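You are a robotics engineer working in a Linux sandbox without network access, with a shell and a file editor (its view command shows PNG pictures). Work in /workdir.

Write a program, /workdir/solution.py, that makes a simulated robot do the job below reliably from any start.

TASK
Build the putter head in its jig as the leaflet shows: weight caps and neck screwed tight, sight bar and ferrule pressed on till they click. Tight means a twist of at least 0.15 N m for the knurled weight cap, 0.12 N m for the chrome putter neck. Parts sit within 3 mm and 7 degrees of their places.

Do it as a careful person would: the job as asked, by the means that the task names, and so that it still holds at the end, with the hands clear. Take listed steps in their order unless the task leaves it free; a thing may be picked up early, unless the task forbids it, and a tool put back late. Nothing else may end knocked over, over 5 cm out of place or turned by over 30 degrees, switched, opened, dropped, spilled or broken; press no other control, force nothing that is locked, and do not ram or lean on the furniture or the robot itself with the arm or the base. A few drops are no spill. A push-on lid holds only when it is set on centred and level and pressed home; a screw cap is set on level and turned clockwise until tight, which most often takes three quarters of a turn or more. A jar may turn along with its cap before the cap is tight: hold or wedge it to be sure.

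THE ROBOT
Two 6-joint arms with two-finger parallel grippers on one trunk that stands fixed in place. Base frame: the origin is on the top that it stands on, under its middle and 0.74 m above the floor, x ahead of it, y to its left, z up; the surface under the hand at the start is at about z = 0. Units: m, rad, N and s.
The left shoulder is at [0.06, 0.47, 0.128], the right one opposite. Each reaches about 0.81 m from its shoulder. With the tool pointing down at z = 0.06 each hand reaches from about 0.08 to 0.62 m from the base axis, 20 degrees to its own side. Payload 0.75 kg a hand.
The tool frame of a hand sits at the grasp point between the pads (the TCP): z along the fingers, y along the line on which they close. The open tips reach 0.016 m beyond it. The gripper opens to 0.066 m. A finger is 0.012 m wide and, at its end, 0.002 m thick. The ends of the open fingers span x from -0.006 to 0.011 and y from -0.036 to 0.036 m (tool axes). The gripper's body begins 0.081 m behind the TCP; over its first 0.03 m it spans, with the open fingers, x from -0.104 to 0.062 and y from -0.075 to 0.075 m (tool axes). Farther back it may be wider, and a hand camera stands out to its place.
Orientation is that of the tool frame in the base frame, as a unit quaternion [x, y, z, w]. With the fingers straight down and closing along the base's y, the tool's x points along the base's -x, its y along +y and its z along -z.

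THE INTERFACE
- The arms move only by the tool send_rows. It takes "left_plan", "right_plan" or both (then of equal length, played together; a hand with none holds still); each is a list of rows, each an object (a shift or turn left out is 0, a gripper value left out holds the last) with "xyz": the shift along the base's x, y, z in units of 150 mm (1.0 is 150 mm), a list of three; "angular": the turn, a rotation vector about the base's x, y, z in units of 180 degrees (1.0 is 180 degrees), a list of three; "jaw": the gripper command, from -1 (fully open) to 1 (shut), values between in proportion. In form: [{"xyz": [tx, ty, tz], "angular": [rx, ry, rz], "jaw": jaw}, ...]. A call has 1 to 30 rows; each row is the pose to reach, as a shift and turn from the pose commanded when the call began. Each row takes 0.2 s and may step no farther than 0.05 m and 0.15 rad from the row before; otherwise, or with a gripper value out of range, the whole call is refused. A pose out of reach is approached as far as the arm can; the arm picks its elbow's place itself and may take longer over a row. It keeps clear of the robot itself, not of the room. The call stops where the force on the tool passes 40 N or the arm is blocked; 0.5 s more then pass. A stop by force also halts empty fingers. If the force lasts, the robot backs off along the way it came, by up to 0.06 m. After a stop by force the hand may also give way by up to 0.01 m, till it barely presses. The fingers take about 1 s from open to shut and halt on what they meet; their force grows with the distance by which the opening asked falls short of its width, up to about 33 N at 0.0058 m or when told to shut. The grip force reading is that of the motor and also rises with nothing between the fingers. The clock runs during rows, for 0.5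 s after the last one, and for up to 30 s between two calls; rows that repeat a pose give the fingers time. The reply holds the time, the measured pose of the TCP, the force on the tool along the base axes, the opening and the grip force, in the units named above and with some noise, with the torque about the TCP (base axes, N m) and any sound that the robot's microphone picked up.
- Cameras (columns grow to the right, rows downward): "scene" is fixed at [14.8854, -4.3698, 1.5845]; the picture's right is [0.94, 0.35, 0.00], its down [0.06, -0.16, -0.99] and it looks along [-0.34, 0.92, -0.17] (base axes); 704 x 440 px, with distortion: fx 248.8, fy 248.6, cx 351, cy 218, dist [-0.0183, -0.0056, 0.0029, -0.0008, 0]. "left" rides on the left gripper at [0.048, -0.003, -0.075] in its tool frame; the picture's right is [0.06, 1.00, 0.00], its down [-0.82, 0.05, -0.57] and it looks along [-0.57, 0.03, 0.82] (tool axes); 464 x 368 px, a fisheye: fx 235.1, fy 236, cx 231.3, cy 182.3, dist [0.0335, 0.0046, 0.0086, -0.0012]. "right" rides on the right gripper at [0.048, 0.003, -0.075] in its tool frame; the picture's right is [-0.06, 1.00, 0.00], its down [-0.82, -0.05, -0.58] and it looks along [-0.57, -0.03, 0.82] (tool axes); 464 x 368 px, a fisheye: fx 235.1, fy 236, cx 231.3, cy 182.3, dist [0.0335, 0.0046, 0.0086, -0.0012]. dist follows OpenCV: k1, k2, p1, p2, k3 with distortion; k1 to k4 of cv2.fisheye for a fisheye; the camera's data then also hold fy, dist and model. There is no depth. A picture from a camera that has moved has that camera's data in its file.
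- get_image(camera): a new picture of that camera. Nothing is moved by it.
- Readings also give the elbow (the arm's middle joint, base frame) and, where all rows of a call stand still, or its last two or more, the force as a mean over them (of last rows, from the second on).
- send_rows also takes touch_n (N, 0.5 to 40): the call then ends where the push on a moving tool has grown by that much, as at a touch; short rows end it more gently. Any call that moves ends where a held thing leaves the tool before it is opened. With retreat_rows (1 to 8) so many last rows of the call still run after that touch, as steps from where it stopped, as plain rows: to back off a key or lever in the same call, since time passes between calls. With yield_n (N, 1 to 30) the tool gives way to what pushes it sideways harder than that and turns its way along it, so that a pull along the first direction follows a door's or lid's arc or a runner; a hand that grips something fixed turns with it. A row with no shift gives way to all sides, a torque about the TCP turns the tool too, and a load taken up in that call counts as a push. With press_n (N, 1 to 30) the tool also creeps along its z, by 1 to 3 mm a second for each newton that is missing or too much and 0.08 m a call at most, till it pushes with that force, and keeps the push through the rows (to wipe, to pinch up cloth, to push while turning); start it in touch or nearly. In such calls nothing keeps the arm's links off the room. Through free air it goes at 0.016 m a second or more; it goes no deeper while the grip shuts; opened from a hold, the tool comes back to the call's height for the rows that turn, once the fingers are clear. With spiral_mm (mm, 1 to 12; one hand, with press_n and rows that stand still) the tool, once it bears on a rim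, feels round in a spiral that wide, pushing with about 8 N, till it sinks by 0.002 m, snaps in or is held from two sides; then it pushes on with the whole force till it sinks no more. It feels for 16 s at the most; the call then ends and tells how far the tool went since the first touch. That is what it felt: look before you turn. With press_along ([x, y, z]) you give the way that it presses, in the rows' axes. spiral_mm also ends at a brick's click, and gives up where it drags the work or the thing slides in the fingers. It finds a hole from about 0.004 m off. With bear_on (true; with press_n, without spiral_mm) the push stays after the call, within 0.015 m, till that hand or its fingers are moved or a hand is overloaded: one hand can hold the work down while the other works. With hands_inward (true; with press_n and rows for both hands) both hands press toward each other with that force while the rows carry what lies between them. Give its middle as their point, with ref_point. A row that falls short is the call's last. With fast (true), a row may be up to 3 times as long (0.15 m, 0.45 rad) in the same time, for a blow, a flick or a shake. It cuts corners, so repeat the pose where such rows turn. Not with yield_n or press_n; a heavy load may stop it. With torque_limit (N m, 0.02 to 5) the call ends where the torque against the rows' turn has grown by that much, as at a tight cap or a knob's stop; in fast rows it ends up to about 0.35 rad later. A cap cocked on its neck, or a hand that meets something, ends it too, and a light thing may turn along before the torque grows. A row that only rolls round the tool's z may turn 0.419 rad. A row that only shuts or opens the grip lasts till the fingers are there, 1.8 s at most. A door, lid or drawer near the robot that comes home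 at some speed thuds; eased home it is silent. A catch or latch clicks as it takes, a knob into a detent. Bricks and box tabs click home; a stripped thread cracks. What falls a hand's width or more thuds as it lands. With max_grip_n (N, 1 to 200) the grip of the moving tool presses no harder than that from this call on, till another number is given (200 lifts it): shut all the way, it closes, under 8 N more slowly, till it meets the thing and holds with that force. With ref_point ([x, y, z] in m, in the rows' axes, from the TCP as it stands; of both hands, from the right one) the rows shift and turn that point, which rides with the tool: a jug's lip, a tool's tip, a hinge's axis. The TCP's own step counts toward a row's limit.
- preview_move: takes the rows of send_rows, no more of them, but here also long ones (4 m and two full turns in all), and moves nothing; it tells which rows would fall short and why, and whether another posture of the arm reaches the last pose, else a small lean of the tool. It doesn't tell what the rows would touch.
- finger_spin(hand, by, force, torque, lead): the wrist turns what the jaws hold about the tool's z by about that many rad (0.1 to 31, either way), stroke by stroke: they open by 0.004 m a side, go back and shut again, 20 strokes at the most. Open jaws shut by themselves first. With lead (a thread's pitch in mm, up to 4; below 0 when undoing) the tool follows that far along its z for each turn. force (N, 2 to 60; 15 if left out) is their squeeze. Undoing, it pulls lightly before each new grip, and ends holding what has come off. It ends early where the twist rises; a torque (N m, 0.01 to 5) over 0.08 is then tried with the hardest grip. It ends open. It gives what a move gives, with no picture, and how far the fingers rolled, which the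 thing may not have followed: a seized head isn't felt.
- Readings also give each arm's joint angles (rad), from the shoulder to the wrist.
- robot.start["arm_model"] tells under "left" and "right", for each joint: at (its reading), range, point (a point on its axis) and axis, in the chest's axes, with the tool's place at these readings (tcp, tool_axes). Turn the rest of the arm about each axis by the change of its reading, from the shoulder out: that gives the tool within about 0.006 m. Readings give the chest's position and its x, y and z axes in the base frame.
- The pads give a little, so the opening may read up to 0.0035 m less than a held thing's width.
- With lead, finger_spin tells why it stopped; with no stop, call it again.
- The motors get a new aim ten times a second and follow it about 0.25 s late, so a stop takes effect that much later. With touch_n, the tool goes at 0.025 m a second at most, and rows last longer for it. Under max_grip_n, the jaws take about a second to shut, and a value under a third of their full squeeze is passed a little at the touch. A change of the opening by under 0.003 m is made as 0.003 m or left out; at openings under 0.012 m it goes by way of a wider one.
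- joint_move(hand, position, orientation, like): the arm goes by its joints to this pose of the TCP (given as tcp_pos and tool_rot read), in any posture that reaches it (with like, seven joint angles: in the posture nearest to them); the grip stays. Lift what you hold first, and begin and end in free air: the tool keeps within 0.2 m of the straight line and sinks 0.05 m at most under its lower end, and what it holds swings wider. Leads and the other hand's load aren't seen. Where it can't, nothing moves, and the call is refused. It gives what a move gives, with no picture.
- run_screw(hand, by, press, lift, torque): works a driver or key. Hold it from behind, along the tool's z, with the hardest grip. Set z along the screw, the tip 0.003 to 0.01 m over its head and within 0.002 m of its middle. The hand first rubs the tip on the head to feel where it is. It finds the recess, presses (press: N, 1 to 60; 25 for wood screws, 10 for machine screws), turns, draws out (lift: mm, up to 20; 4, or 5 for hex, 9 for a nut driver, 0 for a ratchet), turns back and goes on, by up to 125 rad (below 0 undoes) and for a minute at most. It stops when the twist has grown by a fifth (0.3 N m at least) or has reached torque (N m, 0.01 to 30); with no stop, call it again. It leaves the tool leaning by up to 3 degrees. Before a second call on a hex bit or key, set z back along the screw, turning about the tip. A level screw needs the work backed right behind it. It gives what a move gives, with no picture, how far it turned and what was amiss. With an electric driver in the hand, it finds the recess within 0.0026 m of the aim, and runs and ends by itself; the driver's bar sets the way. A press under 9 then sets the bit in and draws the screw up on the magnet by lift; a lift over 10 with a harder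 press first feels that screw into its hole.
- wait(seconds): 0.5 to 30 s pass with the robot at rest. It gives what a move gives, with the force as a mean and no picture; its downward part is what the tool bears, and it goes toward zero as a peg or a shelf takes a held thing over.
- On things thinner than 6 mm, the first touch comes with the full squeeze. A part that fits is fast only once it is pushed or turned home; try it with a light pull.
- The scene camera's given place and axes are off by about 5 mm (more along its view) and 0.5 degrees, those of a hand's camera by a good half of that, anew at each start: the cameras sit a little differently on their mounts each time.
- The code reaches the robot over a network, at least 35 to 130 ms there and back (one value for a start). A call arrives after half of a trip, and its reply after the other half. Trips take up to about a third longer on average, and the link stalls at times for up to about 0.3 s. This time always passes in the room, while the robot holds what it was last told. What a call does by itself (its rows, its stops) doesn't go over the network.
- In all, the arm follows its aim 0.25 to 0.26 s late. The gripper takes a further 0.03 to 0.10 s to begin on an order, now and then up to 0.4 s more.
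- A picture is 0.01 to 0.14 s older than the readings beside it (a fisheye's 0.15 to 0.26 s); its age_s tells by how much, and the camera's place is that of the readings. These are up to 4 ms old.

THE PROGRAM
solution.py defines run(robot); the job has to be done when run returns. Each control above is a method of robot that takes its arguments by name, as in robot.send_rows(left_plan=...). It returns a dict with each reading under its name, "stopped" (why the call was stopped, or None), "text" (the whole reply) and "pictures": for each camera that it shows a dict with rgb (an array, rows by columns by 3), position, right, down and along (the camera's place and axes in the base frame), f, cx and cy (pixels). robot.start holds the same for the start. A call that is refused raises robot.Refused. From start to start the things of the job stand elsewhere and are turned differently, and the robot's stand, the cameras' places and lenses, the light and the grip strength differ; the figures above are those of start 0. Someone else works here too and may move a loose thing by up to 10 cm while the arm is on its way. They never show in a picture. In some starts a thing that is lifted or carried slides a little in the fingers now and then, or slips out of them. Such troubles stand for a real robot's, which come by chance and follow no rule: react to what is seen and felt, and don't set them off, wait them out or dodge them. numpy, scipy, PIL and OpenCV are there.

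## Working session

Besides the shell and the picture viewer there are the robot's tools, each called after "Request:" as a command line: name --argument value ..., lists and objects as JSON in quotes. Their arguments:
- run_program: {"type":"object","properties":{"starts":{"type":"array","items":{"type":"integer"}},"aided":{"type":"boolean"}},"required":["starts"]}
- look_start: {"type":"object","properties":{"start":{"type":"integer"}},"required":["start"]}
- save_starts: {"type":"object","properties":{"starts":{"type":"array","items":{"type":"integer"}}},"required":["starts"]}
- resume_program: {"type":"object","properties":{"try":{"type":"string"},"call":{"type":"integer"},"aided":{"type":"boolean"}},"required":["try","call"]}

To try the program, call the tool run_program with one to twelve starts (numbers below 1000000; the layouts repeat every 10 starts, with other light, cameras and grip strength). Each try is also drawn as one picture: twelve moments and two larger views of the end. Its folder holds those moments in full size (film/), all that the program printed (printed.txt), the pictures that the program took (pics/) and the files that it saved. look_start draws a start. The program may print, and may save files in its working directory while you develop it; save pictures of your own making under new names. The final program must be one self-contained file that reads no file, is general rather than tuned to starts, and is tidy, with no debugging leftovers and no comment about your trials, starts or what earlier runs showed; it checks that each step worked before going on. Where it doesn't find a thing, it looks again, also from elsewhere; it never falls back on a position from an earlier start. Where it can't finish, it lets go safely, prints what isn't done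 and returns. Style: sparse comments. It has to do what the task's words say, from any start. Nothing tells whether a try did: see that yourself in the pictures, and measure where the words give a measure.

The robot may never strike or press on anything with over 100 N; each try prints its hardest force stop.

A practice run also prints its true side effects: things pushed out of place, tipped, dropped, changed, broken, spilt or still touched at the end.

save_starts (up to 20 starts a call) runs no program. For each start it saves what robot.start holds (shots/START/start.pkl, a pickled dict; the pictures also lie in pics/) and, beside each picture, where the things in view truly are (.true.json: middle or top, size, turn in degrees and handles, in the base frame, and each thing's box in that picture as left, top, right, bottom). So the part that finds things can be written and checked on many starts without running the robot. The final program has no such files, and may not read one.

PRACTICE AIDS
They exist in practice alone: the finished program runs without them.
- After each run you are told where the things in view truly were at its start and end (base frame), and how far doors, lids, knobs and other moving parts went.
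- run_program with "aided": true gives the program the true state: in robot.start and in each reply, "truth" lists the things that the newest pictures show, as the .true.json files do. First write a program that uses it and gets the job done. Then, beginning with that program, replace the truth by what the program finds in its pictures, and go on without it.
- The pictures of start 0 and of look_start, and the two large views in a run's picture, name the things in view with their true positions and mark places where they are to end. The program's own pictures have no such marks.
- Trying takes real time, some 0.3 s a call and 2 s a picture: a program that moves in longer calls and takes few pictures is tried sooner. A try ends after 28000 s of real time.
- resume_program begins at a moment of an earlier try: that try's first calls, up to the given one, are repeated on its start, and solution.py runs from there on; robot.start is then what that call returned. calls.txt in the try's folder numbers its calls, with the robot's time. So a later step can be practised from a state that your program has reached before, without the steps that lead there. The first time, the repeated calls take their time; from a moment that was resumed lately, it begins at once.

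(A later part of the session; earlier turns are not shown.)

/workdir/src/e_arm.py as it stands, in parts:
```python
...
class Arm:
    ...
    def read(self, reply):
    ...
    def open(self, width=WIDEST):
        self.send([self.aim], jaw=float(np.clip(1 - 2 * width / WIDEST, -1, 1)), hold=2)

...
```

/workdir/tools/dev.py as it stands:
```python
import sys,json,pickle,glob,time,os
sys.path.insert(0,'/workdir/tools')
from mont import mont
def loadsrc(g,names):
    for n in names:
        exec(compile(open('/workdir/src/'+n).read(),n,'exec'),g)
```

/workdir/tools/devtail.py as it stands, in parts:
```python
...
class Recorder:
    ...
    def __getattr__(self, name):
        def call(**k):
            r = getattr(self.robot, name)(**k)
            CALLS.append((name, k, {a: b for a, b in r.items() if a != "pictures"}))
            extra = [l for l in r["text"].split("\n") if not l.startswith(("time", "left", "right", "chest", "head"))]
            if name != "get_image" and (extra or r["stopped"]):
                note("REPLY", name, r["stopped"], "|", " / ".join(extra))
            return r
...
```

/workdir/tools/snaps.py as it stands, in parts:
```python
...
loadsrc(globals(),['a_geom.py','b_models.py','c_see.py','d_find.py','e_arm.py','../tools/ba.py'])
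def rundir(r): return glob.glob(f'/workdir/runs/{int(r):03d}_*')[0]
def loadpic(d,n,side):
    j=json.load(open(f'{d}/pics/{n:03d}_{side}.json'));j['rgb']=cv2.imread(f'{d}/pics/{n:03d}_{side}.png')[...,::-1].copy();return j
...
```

```bash
cd /workdir; grep -v -E "route|orient|refine| steer" runs/010_start3/notes.txt | cut -c1-330
```

```text
#0 survey jig 0.87 (276.0 -133.2 -0.0 y-90.2 t0.0)
#0 survey frame 0.77 (314.6 56.2 -0.0 y-93.9 t0.0)
#0 survey peg board 0.86 (309.6 -364.7 -0.0 y-89.8 t0.0)
#0 survey plate rest 0.86 (176.1 214.9 -0.0 y-86.9 t0.0)
#2 plan frame right lean 0 cost 2.55 True (305.4 56.8 23.1 y-3.9 t0.0) (271.7 -133.2 37.1 y-0.2 t0.0)
#21 shut 13.60 26.80 [0.59 0.51 1.02 | 0.22 0.46 -0.28] [ 7.4 17.  -0.3]
#22  in hand vs plan [0.71 0.01 0.94 | 0.16 -0.59 -0.09]
#24 lifted 13.60 [ -6.4 -11.9  -3.5]
#36 PROBE frame [-0.39  0.02  0.01] -> [ 0.17 -0.69 -4.66] [-1.4 -2.9 -0.7]
#37 lowered [0.16 0.39 2.27 | 0.12 0.09 -0.03] [1.  0.5 8.7] [-0.13  0.27  0.07]
#38 REPORT held frame [-0.36 0.03 1.33 | 0.00 0.12 -0.10] [1.  0.5 8.7]
#42 REPORT free frame [-0.40 -0.10 1.11 | 0.01 0.17 -0.02] [-0.1 -1.3 -3.5]
#42 plan damper right lean 0 cost 1.54 True (371.9 -306.7 32.1 y90.2 t0.0) (246.3 -130.1 52.3 y89.8 t0.2)
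#52 shut 8.60 27.00 [-0.35 -0.09 0.58 | 0.10 -0.07 -0.04] [-2.9 -1.9  0.9]
#53  in hand vs plan [0.05 -0.19 0.74 | 0.11 0.44 0.17]
#55 lifted 8.60 [-1.  -0.7 -4.8]
#66 PROBE damper [-0.22 -0.23  0.  ] -> [-0.09 -0.76 -3.64] [-1.3 -2.8  4.4]
#76 PROBE damper [ 0.81 -0.05  0.  ] -> [ 0.32 -0.53 -4.13] [-2.8 -2.1  2.5]
#80 PROBE damper [-0.9   0.17  0.01] -> [-0.2  -0.46 -4.7 ] [-1.8 -2.4  2.5]
#84 PROBE damper [0.18 0.95 0.  ] -> [-0.02  0.97 -3.39] [-1.1 -1.1  2.3]
#92 PROBE damper [-0.12 -0.7   0.  ] -> [ 0.24 -1.06 -3.3 ] [-0.5 -2.7  3.5]
#99 PROBE damper [2.31 0.18 0.  ] -> [ 2.74 -0.2  -3.68] [-1.5 -1.5  4.2]
#102 PROBE damper [-2.12  0.16  0.  ] -> [-0.82  0.22 -4.52] [-1.6 -3.7  0.8]
#114 PROBE damper [-0.36  2.27  0.  ] -> [ 0.04  1.6  -2.85] [-2.4 -3.8  2.4]
#119 PROBE damper [ 0.2  -1.73  0.  ] -> [-0.28 -1.92 -2.5 ] [-1.9 -2.4  3. ]
#129 PROBE damper [3.25 0.28 0.  ] -> [ 4.03  0.3  -3.78] [-2.6 -3.3  2.6]
#137 PROBE damper [ 0.21 -2.76  0.  ] -> [ 0.37 -3.29 -2.28] [-1.5 -2.6  5.2]
#144 PROBE damper [-0.31  0.03  0.  ] -> [ 0.01  0.27 -3.92] [-0.9 -0.7  1.9]
#145 lowered [0.12 0.18 2.26 | 0.12 -0.12 0.02] [3.  7.2 0.3] [-0.13 -0.03  0.05]
#146 REPORT held damper [-0.60 0.27 9.12 | 0.03 0.44 0.04] [3.  7.2 0.3]
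#150 REPORT free damper [0.82 0.10 0.64 | 0.03 0.14 -0.28] [ 1.1  0.3 -2.8]
#150 plan face insert left lean 20 cost 4.71 True (101.0 213.9 40.8 y-86.9 t20.0) (235.5 -129.8 53.9 y-90.2 t19.8)
#158 shut 2.90 26.50 [-0.60 -0.03 -1.25 | 0.07 0.14 -0.32] [ 0.2 -2.6  2.4]
#159  in hand vs plan [0.09 -0.06 -1.71 | 0.19 -0.45 -0.23]
#161 lifted 2.90 [-1.3 -0.1 -4.3]
#170 PROBE face insert [-0.16 -0.24  0.  ] -> [-0.46 -0.78 -3.31] [-3.4  8.4 -0.2]
#188 PROBE face insert [0.62 0.01 0.01] -> [1.74 0.1  0.68] [-2.7  5.6  3.2]
#192 PROBE face insert [-0.97 -0.06  0.  ] -> [-0.51 -0.58 -1.66] [-2.7  6.   0.8]
#200 PROBE face insert [-0.07  0.98  0.  ] -> [1.88 1.73 2.01] [-1.4  1.   5.4]
#211 PROBE face insert [ 0.36 -0.95  0.  ] -> [-0.28 -0.81 -3.76] [-1.8  5.   1.3]
#218 PROBE face insert [ 2.1 -0.1  0. ] -> [ 3.93 -0.18 -0.17] [ 2.4 -3.6  6.3]
#222 PROBE face insert [-1.92 -0.31  0.  ] -> [-1.42  0.13  1.76] [-2.5  4.6  3.8]
#238 PROBE face insert [0.05 2.38 0.  ] -> [1.66 3.07 1.69] [-0.5  1.1  4.7]
#250 PROBE face insert [-0.06 -1.94  0.  ] -> [ 0.42 -2.34  1.43] [-3.3  8.9  3.3]
#260 PROBE face insert [ 3.18 -0.32  0.  ] -> [ 3.48 -0.17 -0.03] [-3.3  9.9  2.8]
#266 PROBE face insert [-0.24 -3.03  0.  ] -> [ 0.45 -2.57  0.91] [-2.4  7.1  5.5]
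#274 PROBE face insert [ 0.25 -0.23  0.  ] -> [-0.09 -0.56 -3.79] [-4.1  7.5  1.5]
#275 lowered [0.10 -0.19 0.24 | -0.29 -0.19 -0.17] [ 1.  -2.6  4.8] [0.11 0.08 0.04]
#276 REPORT held face insert [-0.54 -0.02 4.09 | 0.08 -1.18 0.03] [ 1.  -2.6  4.8]
#280 REPORT free face insert [0.47 -0.02 0.53 | 0.12 -0.23 -0.00] [ 0.3 -1.  -2.7]
#280 plan brass ring right lean 0 cost 1.04 True (254.3 -333.6 26.6 y30.2 t0.0) (315.2 -170.6 38.7 y29.8 t0.2)
#289 shut 23.30 27.30 [-0.49 0.69 -0.19 | 0.21 0.12 -0.77] [1.1 1.8 4.6]
#290  in hand vs plan [-0.27 -0.51 0.25 | 0.14 0.07 -0.93]
#292 lifted 23.30 [ 0.8 -0.5 -5.5]
#301 PROBE brass ring [0.18 0.28 0.  ] -> [ 0.21  0.04 -4.08] [-2.1 -1.5  1.9]
#302 lowered [-0.23 0.69 0.24 | -0.06 0.05 -0.00] [0.4 2.  2.9] [-0.04  0.09  0.01]
#303 REPORT held brass ring [0.27 -0.03 0.04 | 0.28 0.03 -0.02] [0.4 2.  2.9]
#307 REPORT free brass ring [-0.20 0.13 0.57 | -0.98 0.51 -0.00] [ 0.4  1.1 -3.4]
#307 plan brass ring right lean 0 cost 1.14 True (253.1 -272.6 26.6 y60.2 t0.0) (314.4 -91.6 38.9 y59.8 t0.2)
#316 shut 24.20 26.80 [0.86 0.43 0.70 | 0.51 -0.25 -0.73] [0.3 0.8 0. ]
#317  in hand vs plan [0.88 0.10 -0.62 | 0.04 -0.10 -0.84]
#319 lifted 24.20 [-0.9 -0.7 -3.9]
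#332 PROBE brass ring [-0.13 -0.36  0.  ] -> [ 0.41  0.07 -5.88] [-1.9 -2.8  0.5]
#344 PROBE brass ring [0.97 0.43 0.  ] -> [ 0.39  0.07 -3.93] [-0.1 -0.8  2. ]
#353 PROBE brass ring [-1.2  -0.28  0.  ] -> [-2.16  0.51 -0.08] [-3.4 -5.8  5.3]
#357 PROBE brass ring [0.05 0.87 0.  ] -> [-0.57  1.08 -0.59] [-1.  -1.   6.2]
#366 PROBE brass ring [-0.34 -1.17  0.  ] -> [ 0.55 -1.   -2.51] [ 0.  -1.   2.2]
#384 PROBE brass ring [ 1.48 -0.92  0.  ] -> [ 1.79 -0.5  -4.86] [-2.7 -3.6  0.6]
#390 PROBE brass ring [-2.07  0.19  0.  ] -> [-2.31 -0.34 -0.17] [-4.5 -6.   6.1]
#401 PROBE brass ring [0.3  2.31 0.  ] -> [-0.99  2.65 -0.18] [-4.4 -5.6  8.2]
#406 PROBE brass ring [-0.08 -1.69  0.  ] -> [ 0.22 -1.56 -1.3 ] [-3.3 -4.3  5.4]
#413 PROBE brass ring [ 3.2  -0.32  0.  ] -> [ 1.28  0.28 -2.51] [-2.9 -2.5  1. ]
#422 PROBE brass ring [-0.2  -2.69  0.  ] -> [ 0.18 -3.06 -0.98] [-3.7 -5.1  3.3]
#432 PROBE brass ring [-0.26  0.03  0.  ] -> [ 0.54 -0.39 -5.01] [-3.8 -3.9  1. ]
#433 lowered [-0.69 -0.54 0.88 | -0.21 0.16 -0.02] [0.5 1.2 1.3] [-0.05  0.08 -0.08]
#434 REPORT held brass ring [0.23 0.62 1.37 | 0.63 -0.11 0.04] [0.5 1.2 1.3]
#438 REPORT free brass ring [0.16 1.45 1.60 | -0.41 0.02 -0.00] [-0.4  0.6 -3.5]
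#438 plan red ring right lean 0 cost 1.12 True (255.2 -454.9 26.6 y0.2 t0.0) (314.2 -169.7 46.7 y59.8 t0.2)
#449 shut 24.90 27.20 [0.47 -0.27 0.12 | -0.07 -0.44 0.19] [ 1.4 -0.6  0.4]
#450  in hand vs plan [-0.36 -0.06 0.64 | -0.59 1.03 0.03]
#452 lifted 24.90 [-0.6  0.6 -4.8]
#463 PROBE red ring [ 0.03 -0.17  0.  ] -> [ 0.31 -0.36 -1.95] [-2.4 -3.1  7.1]
#464 lowered [0.59 0.16 1.25 | 0.14 -0.38 0.13] [2.2 0.9 2.5] [-0.09  0.03  0.07]
#465 REPORT held red ring [-0.47 -0.13 2.63 | -0.83 0.38 0.15] [2.2 0.9 2.5]
#469 REPORT free red ring [-0.14 0.65 -0.94 | -0.44 -0.06 -0.00] [-0.3 -0.1 -2.5]
#469 plan red ring right lean 0 cost 1.16 True (254.6 -393.6 26.6 y30.2 t0.0) (314.4 -91.7 46.9 y59.8 t0.2)
#478 shut 23.30 27.40 [-0.16 0.77 -0.17 | 0.41 0.25 -0.72] [2.2 0.3 0.3]
#479  in hand vs plan [-0.53 -0.34 0.05 | 0.35 1.16 -0.73]
#481 lifted 23.30 [-0.1 -1.  -4.6]
#492 PROBE red ring [ 0.29 -0.07  0.  ] -> [ 0.24  0.08 -4.28] [-1.5 -1.   1.9]
#493 lowered [0.84 -0.05 -0.33 | -0.21 0.08 -0.18] [0.7 0.3 3. ] [-0.04  0.08  0.1 ]
#494 REPORT held red ring [-0.73 -0.16 0.55 | -0.14 0.05 -0.14] [0.7 0.3 3. ]
#498 REPORT free red ring [-0.66 0.17 -1.41 | -0.16 -0.23 -0.00] [ 0.4  0.5 -3.6]
#498 plan weight cap right lean 0 cost 0.92 True (311.7 -274.7 27.1 y30.2 t0.0) (312.8 -172.0 54.2 y59.8 t0.2)
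#508 shut 21.80 27.30 [-0.14 0.08 0.10 | 0.38 0.13 -0.44] [-2.1 -0.9 -0.3]
#509  in hand vs plan [0.26 -0.25 0.16 | 0.32 -0.01 -0.35]
#511 lifted 21.80 [ 1.  -0.6 -4.5]
#529 PROBE weight cap [0.03 0.49 0.  ] -> [-0.53  0.02 -1.55] [-3.2 -4.2  6. ]
#530 lowered [0.60 2.20 4.04 | 0.50 -0.31 0.19] [ 1.7  2.  11.4] [-0.18  0.01 -0.08]
#531 REPORT held weight cap [0.14 -2.65 4.21 | -0.45 -0.09 0.18] [ 1.7  2.  11.4]
#532 REPLY finger_spin the grip shut on nothing | fingers rolled: 2.793 / strokes: 2 / stopped: the grip shut on nothing
#532 spin [2.78 -7.70 -0.84 | 2.44 -1.47 176.45] 0.00 [0.04 0.   0.01]
#533 REPLY finger_spin the jaws are shut, and hold nothing | fingers rolled: 0.0 / strokes: 0 / stopped: the jaws are shut, and hold nothing
#533 spin [-0.08 -0.08 -0.16 | -0.02 0.02 0.00] 0.00 [0.02 0.04 0.01]
#534 FAILED weight cap the right arm can't reach
#535 plan weight cap right lean 0 cost 0.89 True (312.0 -334.7 27.1 y30.2 t0.0) (313.0 -94.0 54.4 y59.8 t0.2)
#545 shut 22.00 26.70 [0.70 -0.32 -0.44 | -0.09 -0.26 -0.03] [ 0.6 -0.6  0.2]
#546  in hand vs plan [0.14 -0.50 -1.47 | -0.76 1.10 -0.14]
#548 lifted 22.00 [ 0.2 -0.4 -4.5]
#562 PROBE weight cap [-0.27 -0.23  0.  ] -> [-1.11  0.44  3.27] [-2.4 -3.9 16.2]
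#566 PROBE weight cap [ 0.71 -0.1   0.  ] -> [ 0.32 -0.2   3.13] [-2.8 -4.1 15.3]
#575 PROBE weight cap [-0.75  0.19  0.  ] -> [-1.62  0.8   3.18] [-3.1 -4.8 15.2]
#589 PROBE weight cap [0.03 0.69 0.  ] -> [-0.92  1.02  2.59] [-6.  -5.4 15.3]
#597 PROBE weight cap [ 0.06 -1.13  0.  ] -> [-0.52 -0.12  2.63] [-0.2 -1.9 13.5]
#605 PROBE weight cap [ 2.4  -0.05  0.  ] -> [ 1.85 -0.31  1.03] [-5.  -6.6 11.1]
#620 PROBE weight cap [-2.14 -0.36  0.  ] -> [-3.04  0.07  2.62] [-3.3 -4.9 10.5]
#629 PROBE weight cap [-0.07  2.05  0.  ] -> [-0.6   2.66  2.85] [-5.1 -3.7 11.4]
#641 PROBE weight cap [ 0.31 -1.67  0.  ] -> [ 0.36 -1.06  1.68] [-3.6 -7.  10. ]
#650 PROBE weight cap [ 2.72 -0.1   0.  ] -> [1.64 0.24 3.17] [-1.7 -0.5  9.8]
#660 PROBE weight cap [-0.32 -2.9   0.  ] -> [-1.16 -2.17  2.93] [-1.2 -3.6  8.1]
#677 PROBE weight cap [0.14 0.27 0.  ] -> [-0.6   0.28  1.87] [-0.9 -2.7  9.8]
#678 lowered [0.20 0.84 8.78 | 0.28 -0.31 0.23] [ 1.3  1.7 15.8] [-0.3   0.05  0.15]
#679 REPORT held weight cap [0.04 -0.79 8.47 | -0.24 0.13 0.11] [ 1.3  1.7 15.8]
#680 REPLY finger_spin the grip shut on nothing | fingers rolled: 2.618 / strokes: 2 / stopped: the grip shut on nothing
#680 spin [-4.35 -11.14 -2.81 | -10.88 -20.34 -172.89] 4.80 [-0.12 -0.01  0.03]
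#681 REPLY finger_spin the grip shut on nothing | fingers rolled: 0.017 / strokes: 1 / stopped: the grip shut on nothing
#681 spin [4.62 -7.23 -17.03 | -1.32 0.31 -1.47] 38.70 [-0.23 -0.22  0.12]
#682 FAILED weight cap the right arm can't reach
#683 plan crown plate left lean 0 cost 5.55 False (177.8 215.0 33.1 y3.1 t0.0) (226.7 59.9 17.1 y-0.2 t0.0)
#694 shut 33.00 27.10 [-0.04 -0.01 -0.35 | 0.26 0.16 0.01] [-1.2 -0.4  0.4]
#695  in hand vs plan [0.09 -0.04 -0.22 | 0.13 -0.85 0.05]
#697 lifted 33.00 [-1.   0.7 -4.4]
#720 PROBE crown plate [1.08 0.39 0.01] -> [2.6  0.94 5.18] [-6.6 13.1 30.7]
#721 lowered [0.84 -2.42 8.25 | -0.59 -0.18 -0.08] [-0.6  0.7 35.9] [1.25 0.37 0.06]
#722 REPORT held crown plate [-1.88 1.12 13.12 | -1.86 1.80 -1.34] [-0.6  0.7 35.9]
#726 REPORT free crown plate [1.39 1.92 -0.13 | -0.51 0.68 -1.08] [ 0.6 -2.2 -3.4]
#726 plan crown plate right lean 0 cost 1.36 True (228.8 57.8 16.8 y-1.3 t0.8) (273.6 -132.9 52.3 y-0.2 t0.2)
#740 REPLY send_rows stopped in row 3 (right hand): the force on the tool passed its limit at 41 N (the readings are from after the stop); the commanded pose is now the measured one | stops so far: 1, the hardest at 41 N / stopped in row 3 (right hand): the force on the tool passed its limit at 41 N (the readings are from after 
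#741 REPLY send_rows None | stops so far: 1, the hardest at 41 N
#742 REPLY send_rows None | stops so far: 1, the hardest at 41 N
#743 REPLY send_rows None | stops so far: 1, the hardest at 41 N
#744 REPLY send_rows None | stops so far: 1, the hardest at 41 N
#745 REPLY send_rows None | stops so far: 1, the hardest at 41 N
#746 REPLY send_rows None | stops so far: 1, the hardest at 41 N
#747 REPLY send_rows None | stops so far: 1, the hardest at 41 N
#748 REPLY send_rows stopped in row 2 (right hand): the force on the tool passed its limit at 40 N (the readings are from after the stop); the commanded pose is now the measured one | stops so far: 2, the hardest at 41 N / stopped in row 2 (right hand): the force on the tool passed its limit at 40 N (the readings are from after 
#749 REPLY send_rows None | stops so far: 2, the hardest at 41 N
#750 REPLY send_rows None | stops so far: 2, the hardest at 41 N
#750 shut 33.00 26.60 [1.21 4.30 11.39 | 0.82 -0.02 0.22] [ 0.  -1.3 11.9]
#751  in hand vs plan [-0.46 -8.52 20.24 | 4.65 2.70 0.86]
#752 REPLY send_rows None | stops so far: 2, the hardest at 41 N
#753 REPLY send_rows None | stops so far: 2, the hardest at 41 N
#753 lifted 33.00 [-1.1  0.1 -4.1]
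#754 REPLY send_rows None | stops so far: 2, the hardest at 41 N
#756 REPLY send_rows None | stops so far: 2, the hardest at 41 N
#758 REPLY send_rows None | stops so far: 2, the hardest at 41 N
#760 REPLY send_rows None | stops so far: 2, the hardest at 41 N
#761 REPLY send_rows None | stops so far: 2, the hardest at 41 N
#762 REPLY send_rows None | stops so far: 2, the hardest at 41 N
#763 REPLY send_rows None | stops so far: 2, the hardest at 41 N
#764 REPLY send_rows None | stops so far: 2, the hardest at 41 N
#765 REPLY send_rows None | stops so far: 2, the hardest at 41 N
#766 REPLY send_rows None | stops so far: 2, the hardest at 41 N
#767 REPLY send_rows None | stops so far: 2, the hardest at 41 N
#768 REPLY send_rows None | stops so far: 2, the hardest at 41 N
#768 PROBE crown plate [ 0.29 -0.1   0.  ] -> [ 0.74 -0.94 -4.63] [-1.8 -2.5  0.8]
#769 REPLY send_rows None | stops so far: 2, the hardest at 41 N
#769 lowered [-0.29 0.29 -0.19 | 0.03 0.06 -0.00] [0.5 2.7 5.3] [-0.34  0.16  0.  ]
#770 REPORT held crown plate [-0.74 -0.17 -1.35 | -0.72 -0.03 -0.01] [0.5 2.7 5.3]
#771 REPLY send_rows None | stops so far: 2, the hardest at 41 N
#772 REPLY send_rows None | stops so far: 2, the hardest at 41 N
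#773 REPLY send_rows None | stops so far: 2, the hardest at 41 N
#774 REPORT free crown plate [1.44 -1.85 -0.49 | 1.21 1.21 1.27] [ 0.3  1.  -2.2]
#774 plan sight bar right lean 0 cost 2.45 True (372.3 -411.7 28.6 y90.2 t0.0) (294.6 -133.0 60.8 y-0.2 t0.2)
#775 REPLY send_rows None | stops so far: 2, the hardest at 41 N
#777 REPLY send_rows None | stops so far: 2, the hardest at 41 N
#779 REPLY send_rows None | stops so far: 2, the hardest at 41 N
#780 REPLY send_rows None | stops so far: 2, the hardest at 41 N
#781 REPLY send_rows None | stops so far: 2, the hardest at 41 N
#781 shut 8.80 27.30 [-0.73 0.87 -1.24 | 0.24 -0.09 0.21] [-0.3 -0.3  4.6]
#782  in hand vs plan [0.19 -0.20 -2.05 | 0.59 2.38 0.29]
#783 REPLY send_rows None | stops so far: 2, the hardest at 41 N
#784 REPLY send_rows None | stops so far: 2, the hardest at 41 N
#784 lifted 8.80 [ 0.9 -0.9 -5.4]
#785 REPLY send_rows None | stops so far: 2, the hardest at 41 N
#787 REPLY send_rows None | stops so far: 2, the hardest at 41 N
#789 REPLY send_rows None | stops so far: 2, the hardest at 41 N
#791 REPLY send_rows None | stops so far: 2, the hardest at 41 N
#792 REPLY send_rows None | stops so far: 2, the hardest at 41 N
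#793 REPLY send_rows None | stops so far: 2, the hardest at 41 N
#794 REPLY send_rows None | stops so far: 2, the hardest at 41 N
#795 REPLY send_rows None | stops so far: 2, the hardest at 41 N
#796 REPLY send_rows None | stops so far: 2, the hardest at 41 N
#797 REPLY send_rows None | stops so far: 2, the hardest at 41 N
#798 REPLY send_rows None | stops so far: 2, the hardest at 41 N
#799 REPLY send_rows None | stops so far: 2, the hardest at 41 N
#800 REPLY send_rows None | stops so far: 2, the hardest at 41 N
#801 REPLY send_rows None | stops so far: 2, the hardest at 41 N
#802 REPLY send_rows None | stops so far: 2, the hardest at 41 N
#803 REPLY send_rows None | stops so far: 2, the hardest at 41 N
#804 REPLY send_rows None | stops so far: 2, the hardest at 41 N
#805 REPLY send_rows None | stops so far: 2, the hardest at 41 N
#806 REPLY send_rows None | stops so far: 2, the hardest at 41 N
#807 REPLY send_rows None | stops so far: 2, the hardest at 41 N
#807 PROBE sight bar [0.03 0.79 0.  ] -> [-0.73  1.33  3.93] [-2.8 -4.2 24.5]
#808 REPLY send_rows None | stops so far: 2, the hardest at 41 N
#808 lowered [1.90 1.59 8.89 | 0.68 -0.46 0.21] [ 0.3 -1.1 30. ] [-0.14  0.09  0.13]
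#809 REPORT held sight bar [-2.97 2.49 7.09 | -2.27 0.16 -0.13] [ 0.3 -1.1 30. ]
#810 REPLY send_rows None | stops so far: 2, the hardest at 41 N
#810 press 10 [0.69 -0.54 7.74 | -2.93 -1.02 -0.16] [ 1.7  0.5 11.9] 8.80
#811 REPLY send_rows None | stops so far: 2, the hardest at 41 N
#811 press 20 [-0.50 -0.02 7.27 | -2.75 -0.71 -0.13] [ 1.7  0.3 21.8] 8.80
#812 REPLY send_rows None | stops so far: 2, the hardest at 41 N
#812 press 28 [-3.17 1.20 6.79 | -2.29 -0.02 -0.02] [ 2.2  0.3 30.5] 8.80
#813 REPLY send_rows None | stops so far: 2, the hardest at 41 N
#814 REPLY send_rows None | stops so far: 2, the hardest at 41 N
#815 REPLY send_rows None | stops so far: 2, the hardest at 41 N
#816 REPORT free sight bar [-1.88 0.20 -0.31 | -0.22 -0.35 1.32] [-1.  -1.5 -3.1]
#816 plan neck right lean 0 cost 0.39 True (312.2 -394.7 38.1 y30.2 t0.0) (246.8 -177.9 70.1 y59.8 t0.2)
#817 REPLY send_rows None | stops so far: 2, the hardest at 41 N
#819 REPLY send_rows None | stops so far: 2, the hardest at 41 N
#821 REPLY send_rows None | stops so far: 2, the hardest at 41 N
#822 REPLY send_rows None | stops so far: 2, the hardest at 41 N
#823 REPLY send_rows None | stops so far: 2, the hardest at 41 N
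#824 REPLY send_rows None | stops so far: 2, the hardest at 41 N
#824 shut 15.20 27.70 [0.00 0.07 -0.61 | -0.05 0.23 -0.48] [-0.3 -0.5 -0.7]
#825  in hand vs plan [0.79 -0.67 0.05 | 0.26 0.47 -0.69]
#826 REPLY send_rows None | stops so far: 2, the hardest at 41 N
#827 REPLY send_rows None | stops so far: 2, the hardest at 41 N
#827 lifted 15.20 [ 0.2 -0.4 -5. ]
#828 REPLY send_rows None | stops so far: 2, the hardest at 41 N
#830 REPLY send_rows None | stops so far: 2, the hardest at 41 N
#832 REPLY send_rows None | stops so far: 2, the hardest at 41 N
#834 REPLY send_rows None | stops so far: 2, the hardest at 41 N
#835 REPLY send_rows None | stops so far: 2, the hardest at 41 N
#836 REPLY send_rows None | stops so far: 2, the hardest at 41 N
#837 REPLY send_rows None | stops so far: 2, the hardest at 41 N
#838 REPLY send_rows None | stops so far: 2, the hardest at 41 N
#839 REPLY send_rows None | stops so far: 2, the hardest at 41 N
#840 REPLY send_rows None | stops so far: 2, the hardest at 41 N
#841 REPLY send_rows None | stops so far: 2, the hardest at 41 N
#842 REPLY send_rows None | stops so far: 2, the hardest at 41 N
#843 REPLY send_rows None | stops so far: 2, the hardest at 41 N
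#843 PROBE neck [ 0.12 -0.38  0.01] -> [-2.95  1.31  2.75] [-2.  -2.5 14.2]
#844 REPLY send_rows None | stops so far: 2, the hardest at 41 N
#844 lowered [2.56 3.85 8.79 | 1.42 -0.83 -0.04] [ 0.   1.8 19.7] [-0.14  0.01  0.14]
#845 REPORT held neck [-0.76 -5.77 8.89 | -1.27 -0.55 -0.07] [ 0.   1.8 19.7]
#846 REPLY finger_spin the grip shut on nothing | stops so far: 2, the hardest at 41 N / fingers rolled: 2.618 / strokes: 2 / stopped: the grip shut on nothing
#846 spin [-0.46 -12.84 -10.56 | -1.24 2.41 -174.40] 0.00 [-0.03  0.04  0.03]
#847 REPLY finger_spin the jaws are shut, and hold nothing | stops so far: 2, the hardest at 41 N / fingers rolled: 0.0 / strokes: 0 / stopped: the jaws are shut, and hold nothing
#847 spin [-0.23 -0.29 -0.23 | -0.03 0.02 0.00] 0.00 [-0.06  0.06  0.04]
#848 REPLY send_rows None | stops so far: 2, the hardest at 41 N
#849 REPLY send_rows None | stops so far: 2, the hardest at 41 N
#850 REPLY send_rows None | stops so far: 2, the hardest at 41 N
#851 REPORT free neck [1.30 0.84 -0.59 | 0.87 -1.80 0.00] [ 0.8  1.4 -2.4]
#851 plan ferrule right lean 0 cost 0.66 True (315.2 -454.7 29.1 y0.2 t0.0) (248.1 -175.6 103.1 y59.8 t0.2)
#852 REPLY send_rows None | stops so far: 2, the hardest at 41 N
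#853 REPLY send_rows None | stops so far: 2, the hardest at 41 N
#855 REPLY send_rows None | stops so far: 2, the hardest at 41 N
#857 REPLY send_rows None | stops so far: 2, the hardest at 41 N
#858 REPLY send_rows None | stops so far: 2, the hardest at 41 N
#859 REPLY send_rows None | stops so far: 2, the hardest at 41 N
#860 REPLY send_rows None | stops so far: 2, the hardest at 41 N
#860 shut 12.50 27.20 [-0.15 0.10 0.11 | 0.15 -0.10 -0.15] [-2.1 -0.8  0.9]
#861  in hand vs plan [-2.31 -0.39 1.32 | 0.70 -0.93 -0.19]
#862 REPLY send_rows None | stops so far: 2, the hardest at 41 N
#863 REPLY send_rows None | stops so far: 2, the hardest at 41 N
#863 lifted 12.50 [-0.3 -1.4 -3.9]
#864 REPLY send_rows None | stops so far: 2, the hardest at 41 N
#866 REPLY send_rows None | stops so far: 2, the hardest at 41 N
#868 REPLY send_rows None | stops so far: 2, the hardest at 41 N
#870 REPLY send_rows None | stops so far: 2, the hardest at 41 N
#871 REPLY send_rows None | stops so far: 2, the hardest at 41 N
#872 REPLY send_rows None | stops so far: 2, the hardest at 41 N
#872 PROBE ferrule [ 0.16 -0.    0.  ] -> [-0.08 -0.18 -4.69] [-0.3 -1.1  1.8]
#873 REPLY send_rows None | stops so far: 2, the hardest at 41 N
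#873 lowered [-1.12 0.65 -0.30 | -0.11 0.25 -0.01] [0.1 2.  3.4] [-0.04  0.02  0.  ]
#874 REPORT held ferrule [2.22 0.88 -1.98 | 0.23 0.33 0.09] [0.1 2.  3.4]
#875 REPLY send_rows None | stops so far: 2, the hardest at 41 N
#875 press 10 [3.16 5.58 -31.71 | -0.14 0.13 0.07] [ 0.5 -0.5 17.2] 12.50
#876 REPLY send_rows None | stops so far: 2, the hardest at 41 N
#876 press 20 [3.82 5.70 -39.38 | -0.65 0.05 0.24] [-2.2 -0.7 18.7] 11.90
#877 REPLY send_rows None | stops so far: 2, the hardest at 41 N
#877 press 28 [3.51 7.81 -49.46 | -0.93 0.16 0.31] [-1.8 -5.4 30.9] 11.90
#878 REPLY send_rows None | stops so far: 2, the hardest at 41 N
#879 REPLY send_rows None | stops so far: 2, the hardest at 41 N
#880 REPLY send_rows None | stops so far: 2, the hardest at 41 N
#881 REPORT free ferrule [0.06 0.09 -0.06 | -0.01 0.00 -0.00] [-0.1 -0.4 -4.4]
#882 REPLY send_rows None | stops so far: 2, the hardest at 41 N
#883 REPLY send_rows None | stops so far: 2, the hardest at 41 N
```

```bash
cd /workdir && sed -i 's/"chest", "head"))/"chest", "head", "stops so far"))/' tools/devtail.py && grep -v "stops so far" runs/010_start3/notes.txt | awk -F'[# ]' '($2>=697 && $2<=752)||($2>=511&&$2<=531)' | cut -c1-150; echo; grep -v -E "route|orient|refine| steer|stops so far|in hand|lifted|shut" runs/010_start4/notes.txt | awk -F'[# ]' '($2<=60)' | cut -c1-200; grep -E "FAILED|left the tool" runs/010_start4/notes.txt | cut -c1-150
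```

```text
#511 lifted 21.80 [ 1.  -0.6 -4.5]
#511 route right 0.03 4.00 8.09
#513 orient right jig 0.61 [0.55 0.40 1.20 | -0.47 0.41 -0.28]
#513 refine weight cap [0.48, 0.5, 0.39] 116.41 [0.08 -0.02 0.35 | 0.12 -0.11 -0.03]
#515 orient right jig 0.58 [-0.14 -0.37 -0.17 | 0.11 0.11 -0.06]
#515 refine weight cap [0.49] 99.35 [-0.17 0.17 0.21 | 0.12 0.09 0.00]
#517 orient right jig 0.57 [-0.28 -0.02 -0.28 | -0.06 0.01 -0.00]
#517 refine weight cap [0.53] 105.16 [-0.13 0.12 0.32 | 0.05 -0.16 -0.01]
#528  steer 11 [-0.49  0.04 -0.  ] 0.48 [ 0.39  0.34 -0.18]
#529 PROBE weight cap [0.03 0.49 0.  ] -> [-0.53  0.02 -1.55] [-3.2 -4.2  6. ]
#530 lowered [0.60 2.20 4.04 | 0.50 -0.31 0.19] [ 1.7  2.  11.4] [-0.18  0.01 -0.08]
#531 orient right jig 0.54 [0.36 0.11 0.25 | -0.07 -0.00 -0.00]
#531 refine weight cap [0.51] 99.92 [0.03 -0.18 0.07 | -0.15 0.08 0.01]
#531 REPORT held weight cap [0.14 -2.65 4.21 | -0.45 -0.09 0.18] [ 1.7  2.  11.4]
#697 lifted 33.00 [-1.   0.7 -4.4]
#697 route left 0 4.00 9.30
#699 orient left jig 0.55 [-1.18 3.51 3.91 | 0.92 1.22 -0.73]
#699 refine crown plate [0.86, 0.86, 0.86] 322.58 [-0.06 -0.01 0.03 | -0.01 -0.08 -0.03]
#701 orient left jig 0.43 [-0.74 2.74 2.90 | 0.42 0.57 0.52]
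#701 refine crown plate [0.84] 319.43 [-0.07 0.01 -0.02 | -0.00 0.04 0.02]
#703 orient left jig 0.52 [0.26 -3.69 -1.29 | 0.80 -0.30 -0.18]
#703 refine crown plate [0.86] 320.41 [0.06 0.04 -0.71 | -1.00 1.39 -0.08]
#719  steer 15 [-0.38  1.08 -0.04] 2.10 [-0.99 -0.28 -0.08]
#720 PROBE crown plate [1.08 0.39 0.01] -> [2.6  0.94 5.18] [-6.6 13.1 30.7]
#721 lowered [0.84 -2.42 8.25 | -0.59 -0.18 -0.08] [-0.6  0.7 35.9] [1.25 0.37 0.06]
#722 orient left jig 0.43 [0.42 3.56 4.74 | 0.62 0.39 -1.10]
#722 refine crown plate [0.86] 315.91 [0.08 0.16 -1.04 | -1.76 1.66 0.15]
#722 REPORT held crown plate [-1.88 1.12 13.12 | -1.86 1.80 -1.34] [-0.6  0.7 35.9]
#726 orient left jig 0.69 [0.23 -2.81 6.12 | 3.42 0.58 0.51]
#726 refine crown plate [0.38] 278.17 [1.91 -1.40 -0.13 | 0.68 0.50 -1.08]
#726 REPORT free crown plate [1.39 1.92 -0.13 | -0.51 0.68 -1.08] [ 0.6 -2.2 -3.4]
#726 plan crown plate right lean 0 cost 1.36 True (228.8 57.8 16.8 y-1.3 t0.8) (273.6 -132.9 52.3 y-0.2 t0.2)
#726 route left 0 4.92 29.92
#727 route right 0.06 12.60 37.60
#729 orient right jig 0.62 [0.62 1.88 3.62 | 1.07 0.68 -0.90]
#729 refine crown plate [0.5, 0.51, 0.5] 304.09 [-0.57 -0.07 0.00 | -0.00 0.00 0.58]
#731 orient right jig 0.58 [-0.57 2.62 5.31 | 1.73 0.06 -0.29]
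#731 refine crown plate [0.44, 0.44, 0.44] 289.41 [0.72 0.31 0.00 | 0.00 0.00 -0.53]
#749  steer 15 [-0.06  2.15 -0.  ] 11.64 [ 1.05 -0.51 -0.16]
#750 shut 33.00 26.60 [1.21 4.30 11.39 | 0.82 -0.02 0.22] [ 0.  -1.3 11.9]
#751 orient right jig 0.61 [-0.37 1.06 9.30 | 3.97 0.07 -0.09]
#751 refine crown plate [0.39] 292.55 [-0.94 0.16 0.15 | -0.15 2.81 0.81]
#751  in hand vs plan [-0.46 -8.52 20.24 | 4.65 2.70 0.86]

#0 survey jig 0.82 (282.5 -121.2 0.0 y-89.8 t0.0)
#0 survey frame 0.69 (306.4 70.6 0.0 y-89.1 t0.0)
#0 survey peg board 0.80 (250.9 -370.8 0.0 y-87.7 t0.0)
#0 survey plate rest 0.71 (198.2 229.4 0.0 y-89.0 t0.0)
#2 plan frame right lean 12 cost 3.82 True (293.7 70.4 24.4 y0.9 t12.0) (274.8 -121.2 38.4 y0.2 t12.0)
#41 PROBE frame [0.34 0.01 0.  ] -> [ 1.84 -1.63 -4.68] [-1.1 -1.1  1.3]
#42 lowered [-0.94 -1.52 -0.54 | -0.42 0.40 0.02] [0.6 2.2 3.5] [-0.1   0.06  0.05]
#43 REPORT held frame [4.09 -1.63 -1.24 | -0.07 1.79 0.07] [0.6 2.2 3.5]
#47 REPORT free frame [0.48 -0.07 -0.14 | 0.03 0.06 0.20] [ 0.4 -0.7 -3.4]
#47 plan damper right lean 0 cost 1.45 True (311.0 -310.6 32.2 y92.3 t0.0) (252.8 -119.2 51.0 y90.4 t0.1)
#49 FAILED damper gone
#50 plan face insert left lean 20 cost 4.13 True (123.1 231.0 40.8 y-89.0 t20.0) (242.0 -119.0 52.6 y-89.6 t19.9)
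#49 FAILED damper gone
#683 FAILED weight cap the right arm can't reach
```

View /workdir/runs/010_start3/film.png

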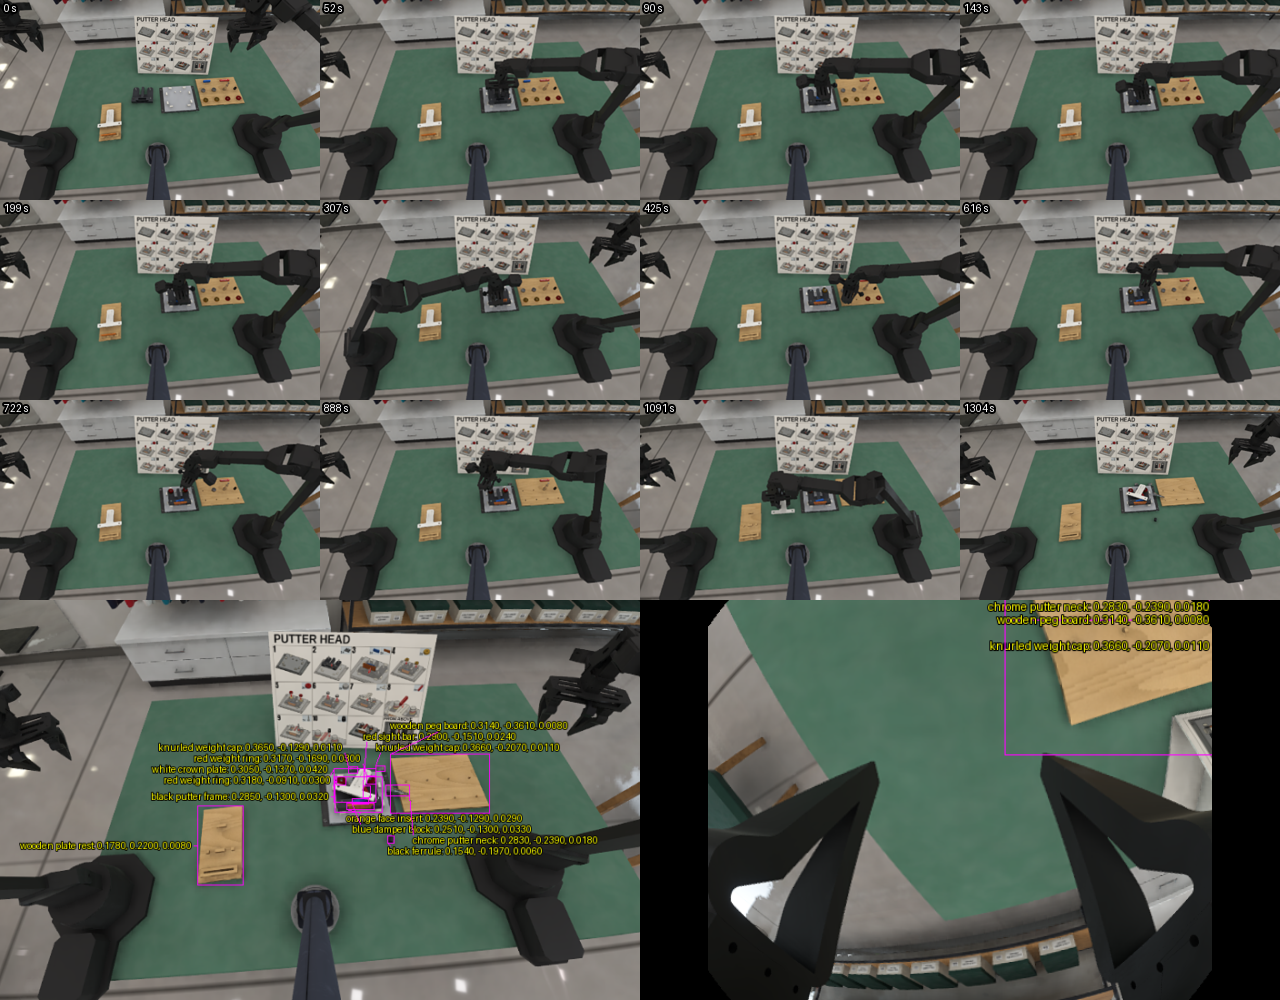

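```bash
cd /workdir && awk -F'[# ]' '($2>=2 && $2<=49)' runs/010_start4/notes.txt | cut -c1-130; python3 tools/snaps.py 10 509r,517r,531r,531 4 3 150 60 320 220 2>&1 | tail -3; ls runs/010_start3/pics | head -3
```

```text
#2 plan frame right lean 12 cost 3.82 True (293.7 70.4 24.4 y0.9 t12.0) (274.8 -121.2 38.4 y0.2 t12.0)
#2 route right 0.06 4.00 17.34
#4 orient right frame 0.59 [1.73 11.12 0.05 | -0.22 -0.23 -0.37]
#6 orient right frame 0.10 [-1.33 -2.55 0.32 | 0.65 1.84 -1.20]
#16 REPLY send_rows stopped in row 3 (right hand): the force on the tool passed its limit at 41 N (the readings are from after the
#17 REPLY send_rows None | stops so far: 1, the hardest at 41 N
#18 REPLY send_rows None | stops so far: 1, the hardest at 41 N
#19 REPLY send_rows None | stops so far: 1, the hardest at 41 N
#20 REPLY send_rows None | stops so far: 1, the hardest at 41 N
#21 REPLY send_rows None | stops so far: 1, the hardest at 41 N
#22 REPLY send_rows None | stops so far: 1, the hardest at 41 N
#23 REPLY send_rows None | stops so far: 1, the hardest at 41 N
#24 REPLY send_rows None | stops so far: 1, the hardest at 41 N
#24  steer 15 [-3.45 -0.77  0.  ] 14.19 [-0.04  0.28  0.19]
#25 REPLY send_rows None | stops so far: 1, the hardest at 41 N
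#25 shut 0.00 21.10 [2.19 4.48 14.56 | 1.48 -0.75 -0.10] [-0.8 -7.3 34.4]
#26 orient right frame 0.11 [-1.56 3.79 1.45 | 0.54 1.17 0.05]
#26 refine frame [0.32] 225.54 [-0.65 0.04 -1.63 | -0.32 2.18 1.49]
#26  in hand vs plan [3.06 -9.63 13.54 | 1.64 1.83 0.96]
#27 REPLY send_rows None | stops so far: 1, the hardest at 41 N
#28 REPLY send_rows None | stops so far: 1, the hardest at 41 N
#28 lifted 0.00 [ -3.7 -11.8   0.1]
#28 route right 0 3.68 5.88
#29 REPLY send_rows None | stops so far: 1, the hardest at 41 N
#30 orient right jig 0.35 [-16.06 -6.28 -12.39 | -2.35 0.16 2.22]
#30 refine frame [0.03, 0.04, 0.05] 233.59 [-0.02 0.07 0.00 | -0.05 0.00 -0.11]
#31 REPLY send_rows None | stops so far: 1, the hardest at 41 N
#32 orient right jig 0.04 [-1.10 -0.87 -0.15 | -0.04 -0.53 1.56]
#32 refine frame [0.04] 243.49 [0.11 0.26 0.13 | 0.02 -0.00 -0.40]
#33 REPLY send_rows None | stops so far: 1, the hardest at 41 N
#34 orient right jig 0.04 [0.44 -0.94 0.39 | 1.16 0.07 0.76]
#34 refine frame [0.06] 247.89 [0.55 0.06 0.18 | -0.05 -0.21 0.06]
#35 REPLY send_rows None | stops so far: 1, the hardest at 41 N
#36 REPLY send_rows None | stops so far: 1, the hardest at 41 N
#37 REPLY send_rows None | stops so far: 1, the hardest at 41 N
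#38 REPLY send_rows None | stops so far: 1, the hardest at 41 N
#39 REPLY send_rows None | stops so far: 1, the hardest at 41 N
#40 REPLY send_rows None | stops so far: 1, the hardest at 41 N
#40  steer 6 [-0.01  0.34 -0.11] -0.10 [ 0.19  0.17 -0.22]
#41 REPLY send_rows None | stops so far: 1, the hardest at 41 N
#41 PROBE frame [0.34 0.01 0.  ] -> [ 1.84 -1.63 -4.68] [-1.1 -1.1  1.3]
#42 REPLY send_rows None | stops so far: 1, the hardest at 41 N
#42 lowered [-0.94 -1.52 -0.54 | -0.42 0.40 0.02] [0.6 2.2 3.5] [-0.1   0.06  0.05]
#43 orient right jig 0.05 [-0.68 -3.87 0.66 | 2.25 -0.46 0.11]
#43 refine frame [0.03] 228.42 [0.08 0.02 0.12 | 0.05 0.14 0.06]
#43 REPORT held frame [4.09 -1.63 -1.24 | -0.07 1.79 0.07] [0.6 2.2 3.5]
#44 REPLY send_rows None | stops so far: 1, the hardest at 41 N
#45 REPLY send_rows None | stops so far: 1, the hardest at 41 N
#46 REPLY send_rows None | stops so far: 1, the hardest at 41 N
#47 orient right jig 0.08 [2.38 -0.27 1.60 | -0.35 1.69 -0.03]
#47 refine frame [0.03] 270.50 [0.48 -0.07 -0.14 | 0.03 0.06 0.20]
#47 REPORT free frame [0.48 -0.07 -0.14 | 0.03 0.06 0.20] [ 0.4 -0.7 -3.4]
#47 plan damper right lean 0 cost 1.45 True (311.0 -310.6 32.2 y92.3 t0.0) (252.8 -119.2 51.0 y90.4 t0.1)
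#47 route right 0.03 4.00 19.88
#48 REPLY send_rows None | stops so far: 1, the hardest at 41 N
#49 orient right peg board 0.55 [-17.92 -20.81 -10.89 | -3.35 -1.27 -2.05]
#49 refine damper [0.0, 0.0, 0.0] 87.97 [-0.00 0.00 0.00 | 0.00 0.00 -0.00]
#49 FAILED damper gone
    raw=n.endswith('r');s=S[int(n.rstrip('r'))];v,kit,scene,tool=restore(d,s)
                          ~^^^^^^^^^^^^^^^^^^^^
KeyError: 509
000_left.json
000_left.png
000_right.json
```

```bash
cd /workdir && python3 - <<'E'
s=open('tools/snaps.py').read()
s=s.replace("def rundir(r): return glob.glob(f'/workdir/runs/{int(r):03d}_*')[0]","def rundir(r):\n    r=str(r).split(':');return glob.glob(f'/workdir/runs/{int(r[0]):03d}_start'+(r[1] if r[1:] else '*'))[0]")
open('tools/snaps.py','w').write(s)
E
python3 tools/snaps.py 10:4 4r,4,6r,6 4 1 40 0 424 260 && cp view/a.png view/b.png; python3 tools/snaps.py 10:3 509r,517r,531r,531 4 2 150 70 320 230; python3 -c "
import cv2,numpy as np
a,b=cv2.imread('view/b.png'),cv2.imread('view/a.png');w=max(a.shape[1],b.shape[1])
p=lambda i:np.pad(i,((0,0),(0,w-i.shape[1]),(0,0)));cv2.imwrite('view/a.png',np.vstack([p(a),p(b)]))"
```

```text
Traceback (most recent call last):
  File "/workdir/tools/snaps.py", line 21, in <module>
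    raw=n.endswith('r');s=S[int(n.rstrip('r'))];v,kit,scene,tool=restore(d,s)
                                                                 ~~~~~~~^^^^^
  File "/workdir/tools/snaps.py", line 16, in restore
    return View(loadpic(d,s['n'],s['side']),Body('camera',[],s['cam'],tool)),kit,B+H,tool
                ~~~~~~~^^^^^^^^^^^^^^^^^^^^
  File "/workdir/tools/snaps.py", line 8, in loadpic
    j=json.load(open(f'{d}/pics/{n:03d}_{side}.json'));j['rgb']=cv2.imread(f'{d}/pics/{n:03d}_{side}.png')[...,::-1].copy();return j
                ~~~~^^^^^^^^^^^^^^^^^^^^^^^^^^^^^^^^^
FileNotFoundError: [Errno 2] No such file or directory: '/workdir/runs/010_start4/pics/004_right.json'
Traceback (most recent call last):
  File "/workdir/tools/snaps.py", line 21, in <module>
    raw=n.endswith('r');s=S[int(n.rstrip('r'))];v,kit,scene,tool=restore(d,s)
                                                                 ~~~~~~~^^^^^
  File "/workdir/tools/snaps.py", line 16, in restore
    return View(loadpic(d,s['n'],s['side']),Body('camera',[],s['cam'],tool)),kit,B+H,tool
                ~~~~~~~^^^^^^^^^^^^^^^^^^^^
  File "/workdir/tools/snaps.py", line 8, in loadpic
    j=json.load(open(f'{d}/pics/{n:03d}_{side}.json'));j['rgb']=cv2.imread(f'{d}/pics/{n:03d}_{side}.png')[...,::-1].copy();return j
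                ~~~~^^^^^^^^^^^^^^^^^^^^^^^^^^^^^^^^^
FileNotFoundError: [Errno 2] No such file or directory: '/workdir/runs/010_start3/pics/509_right.json'
```

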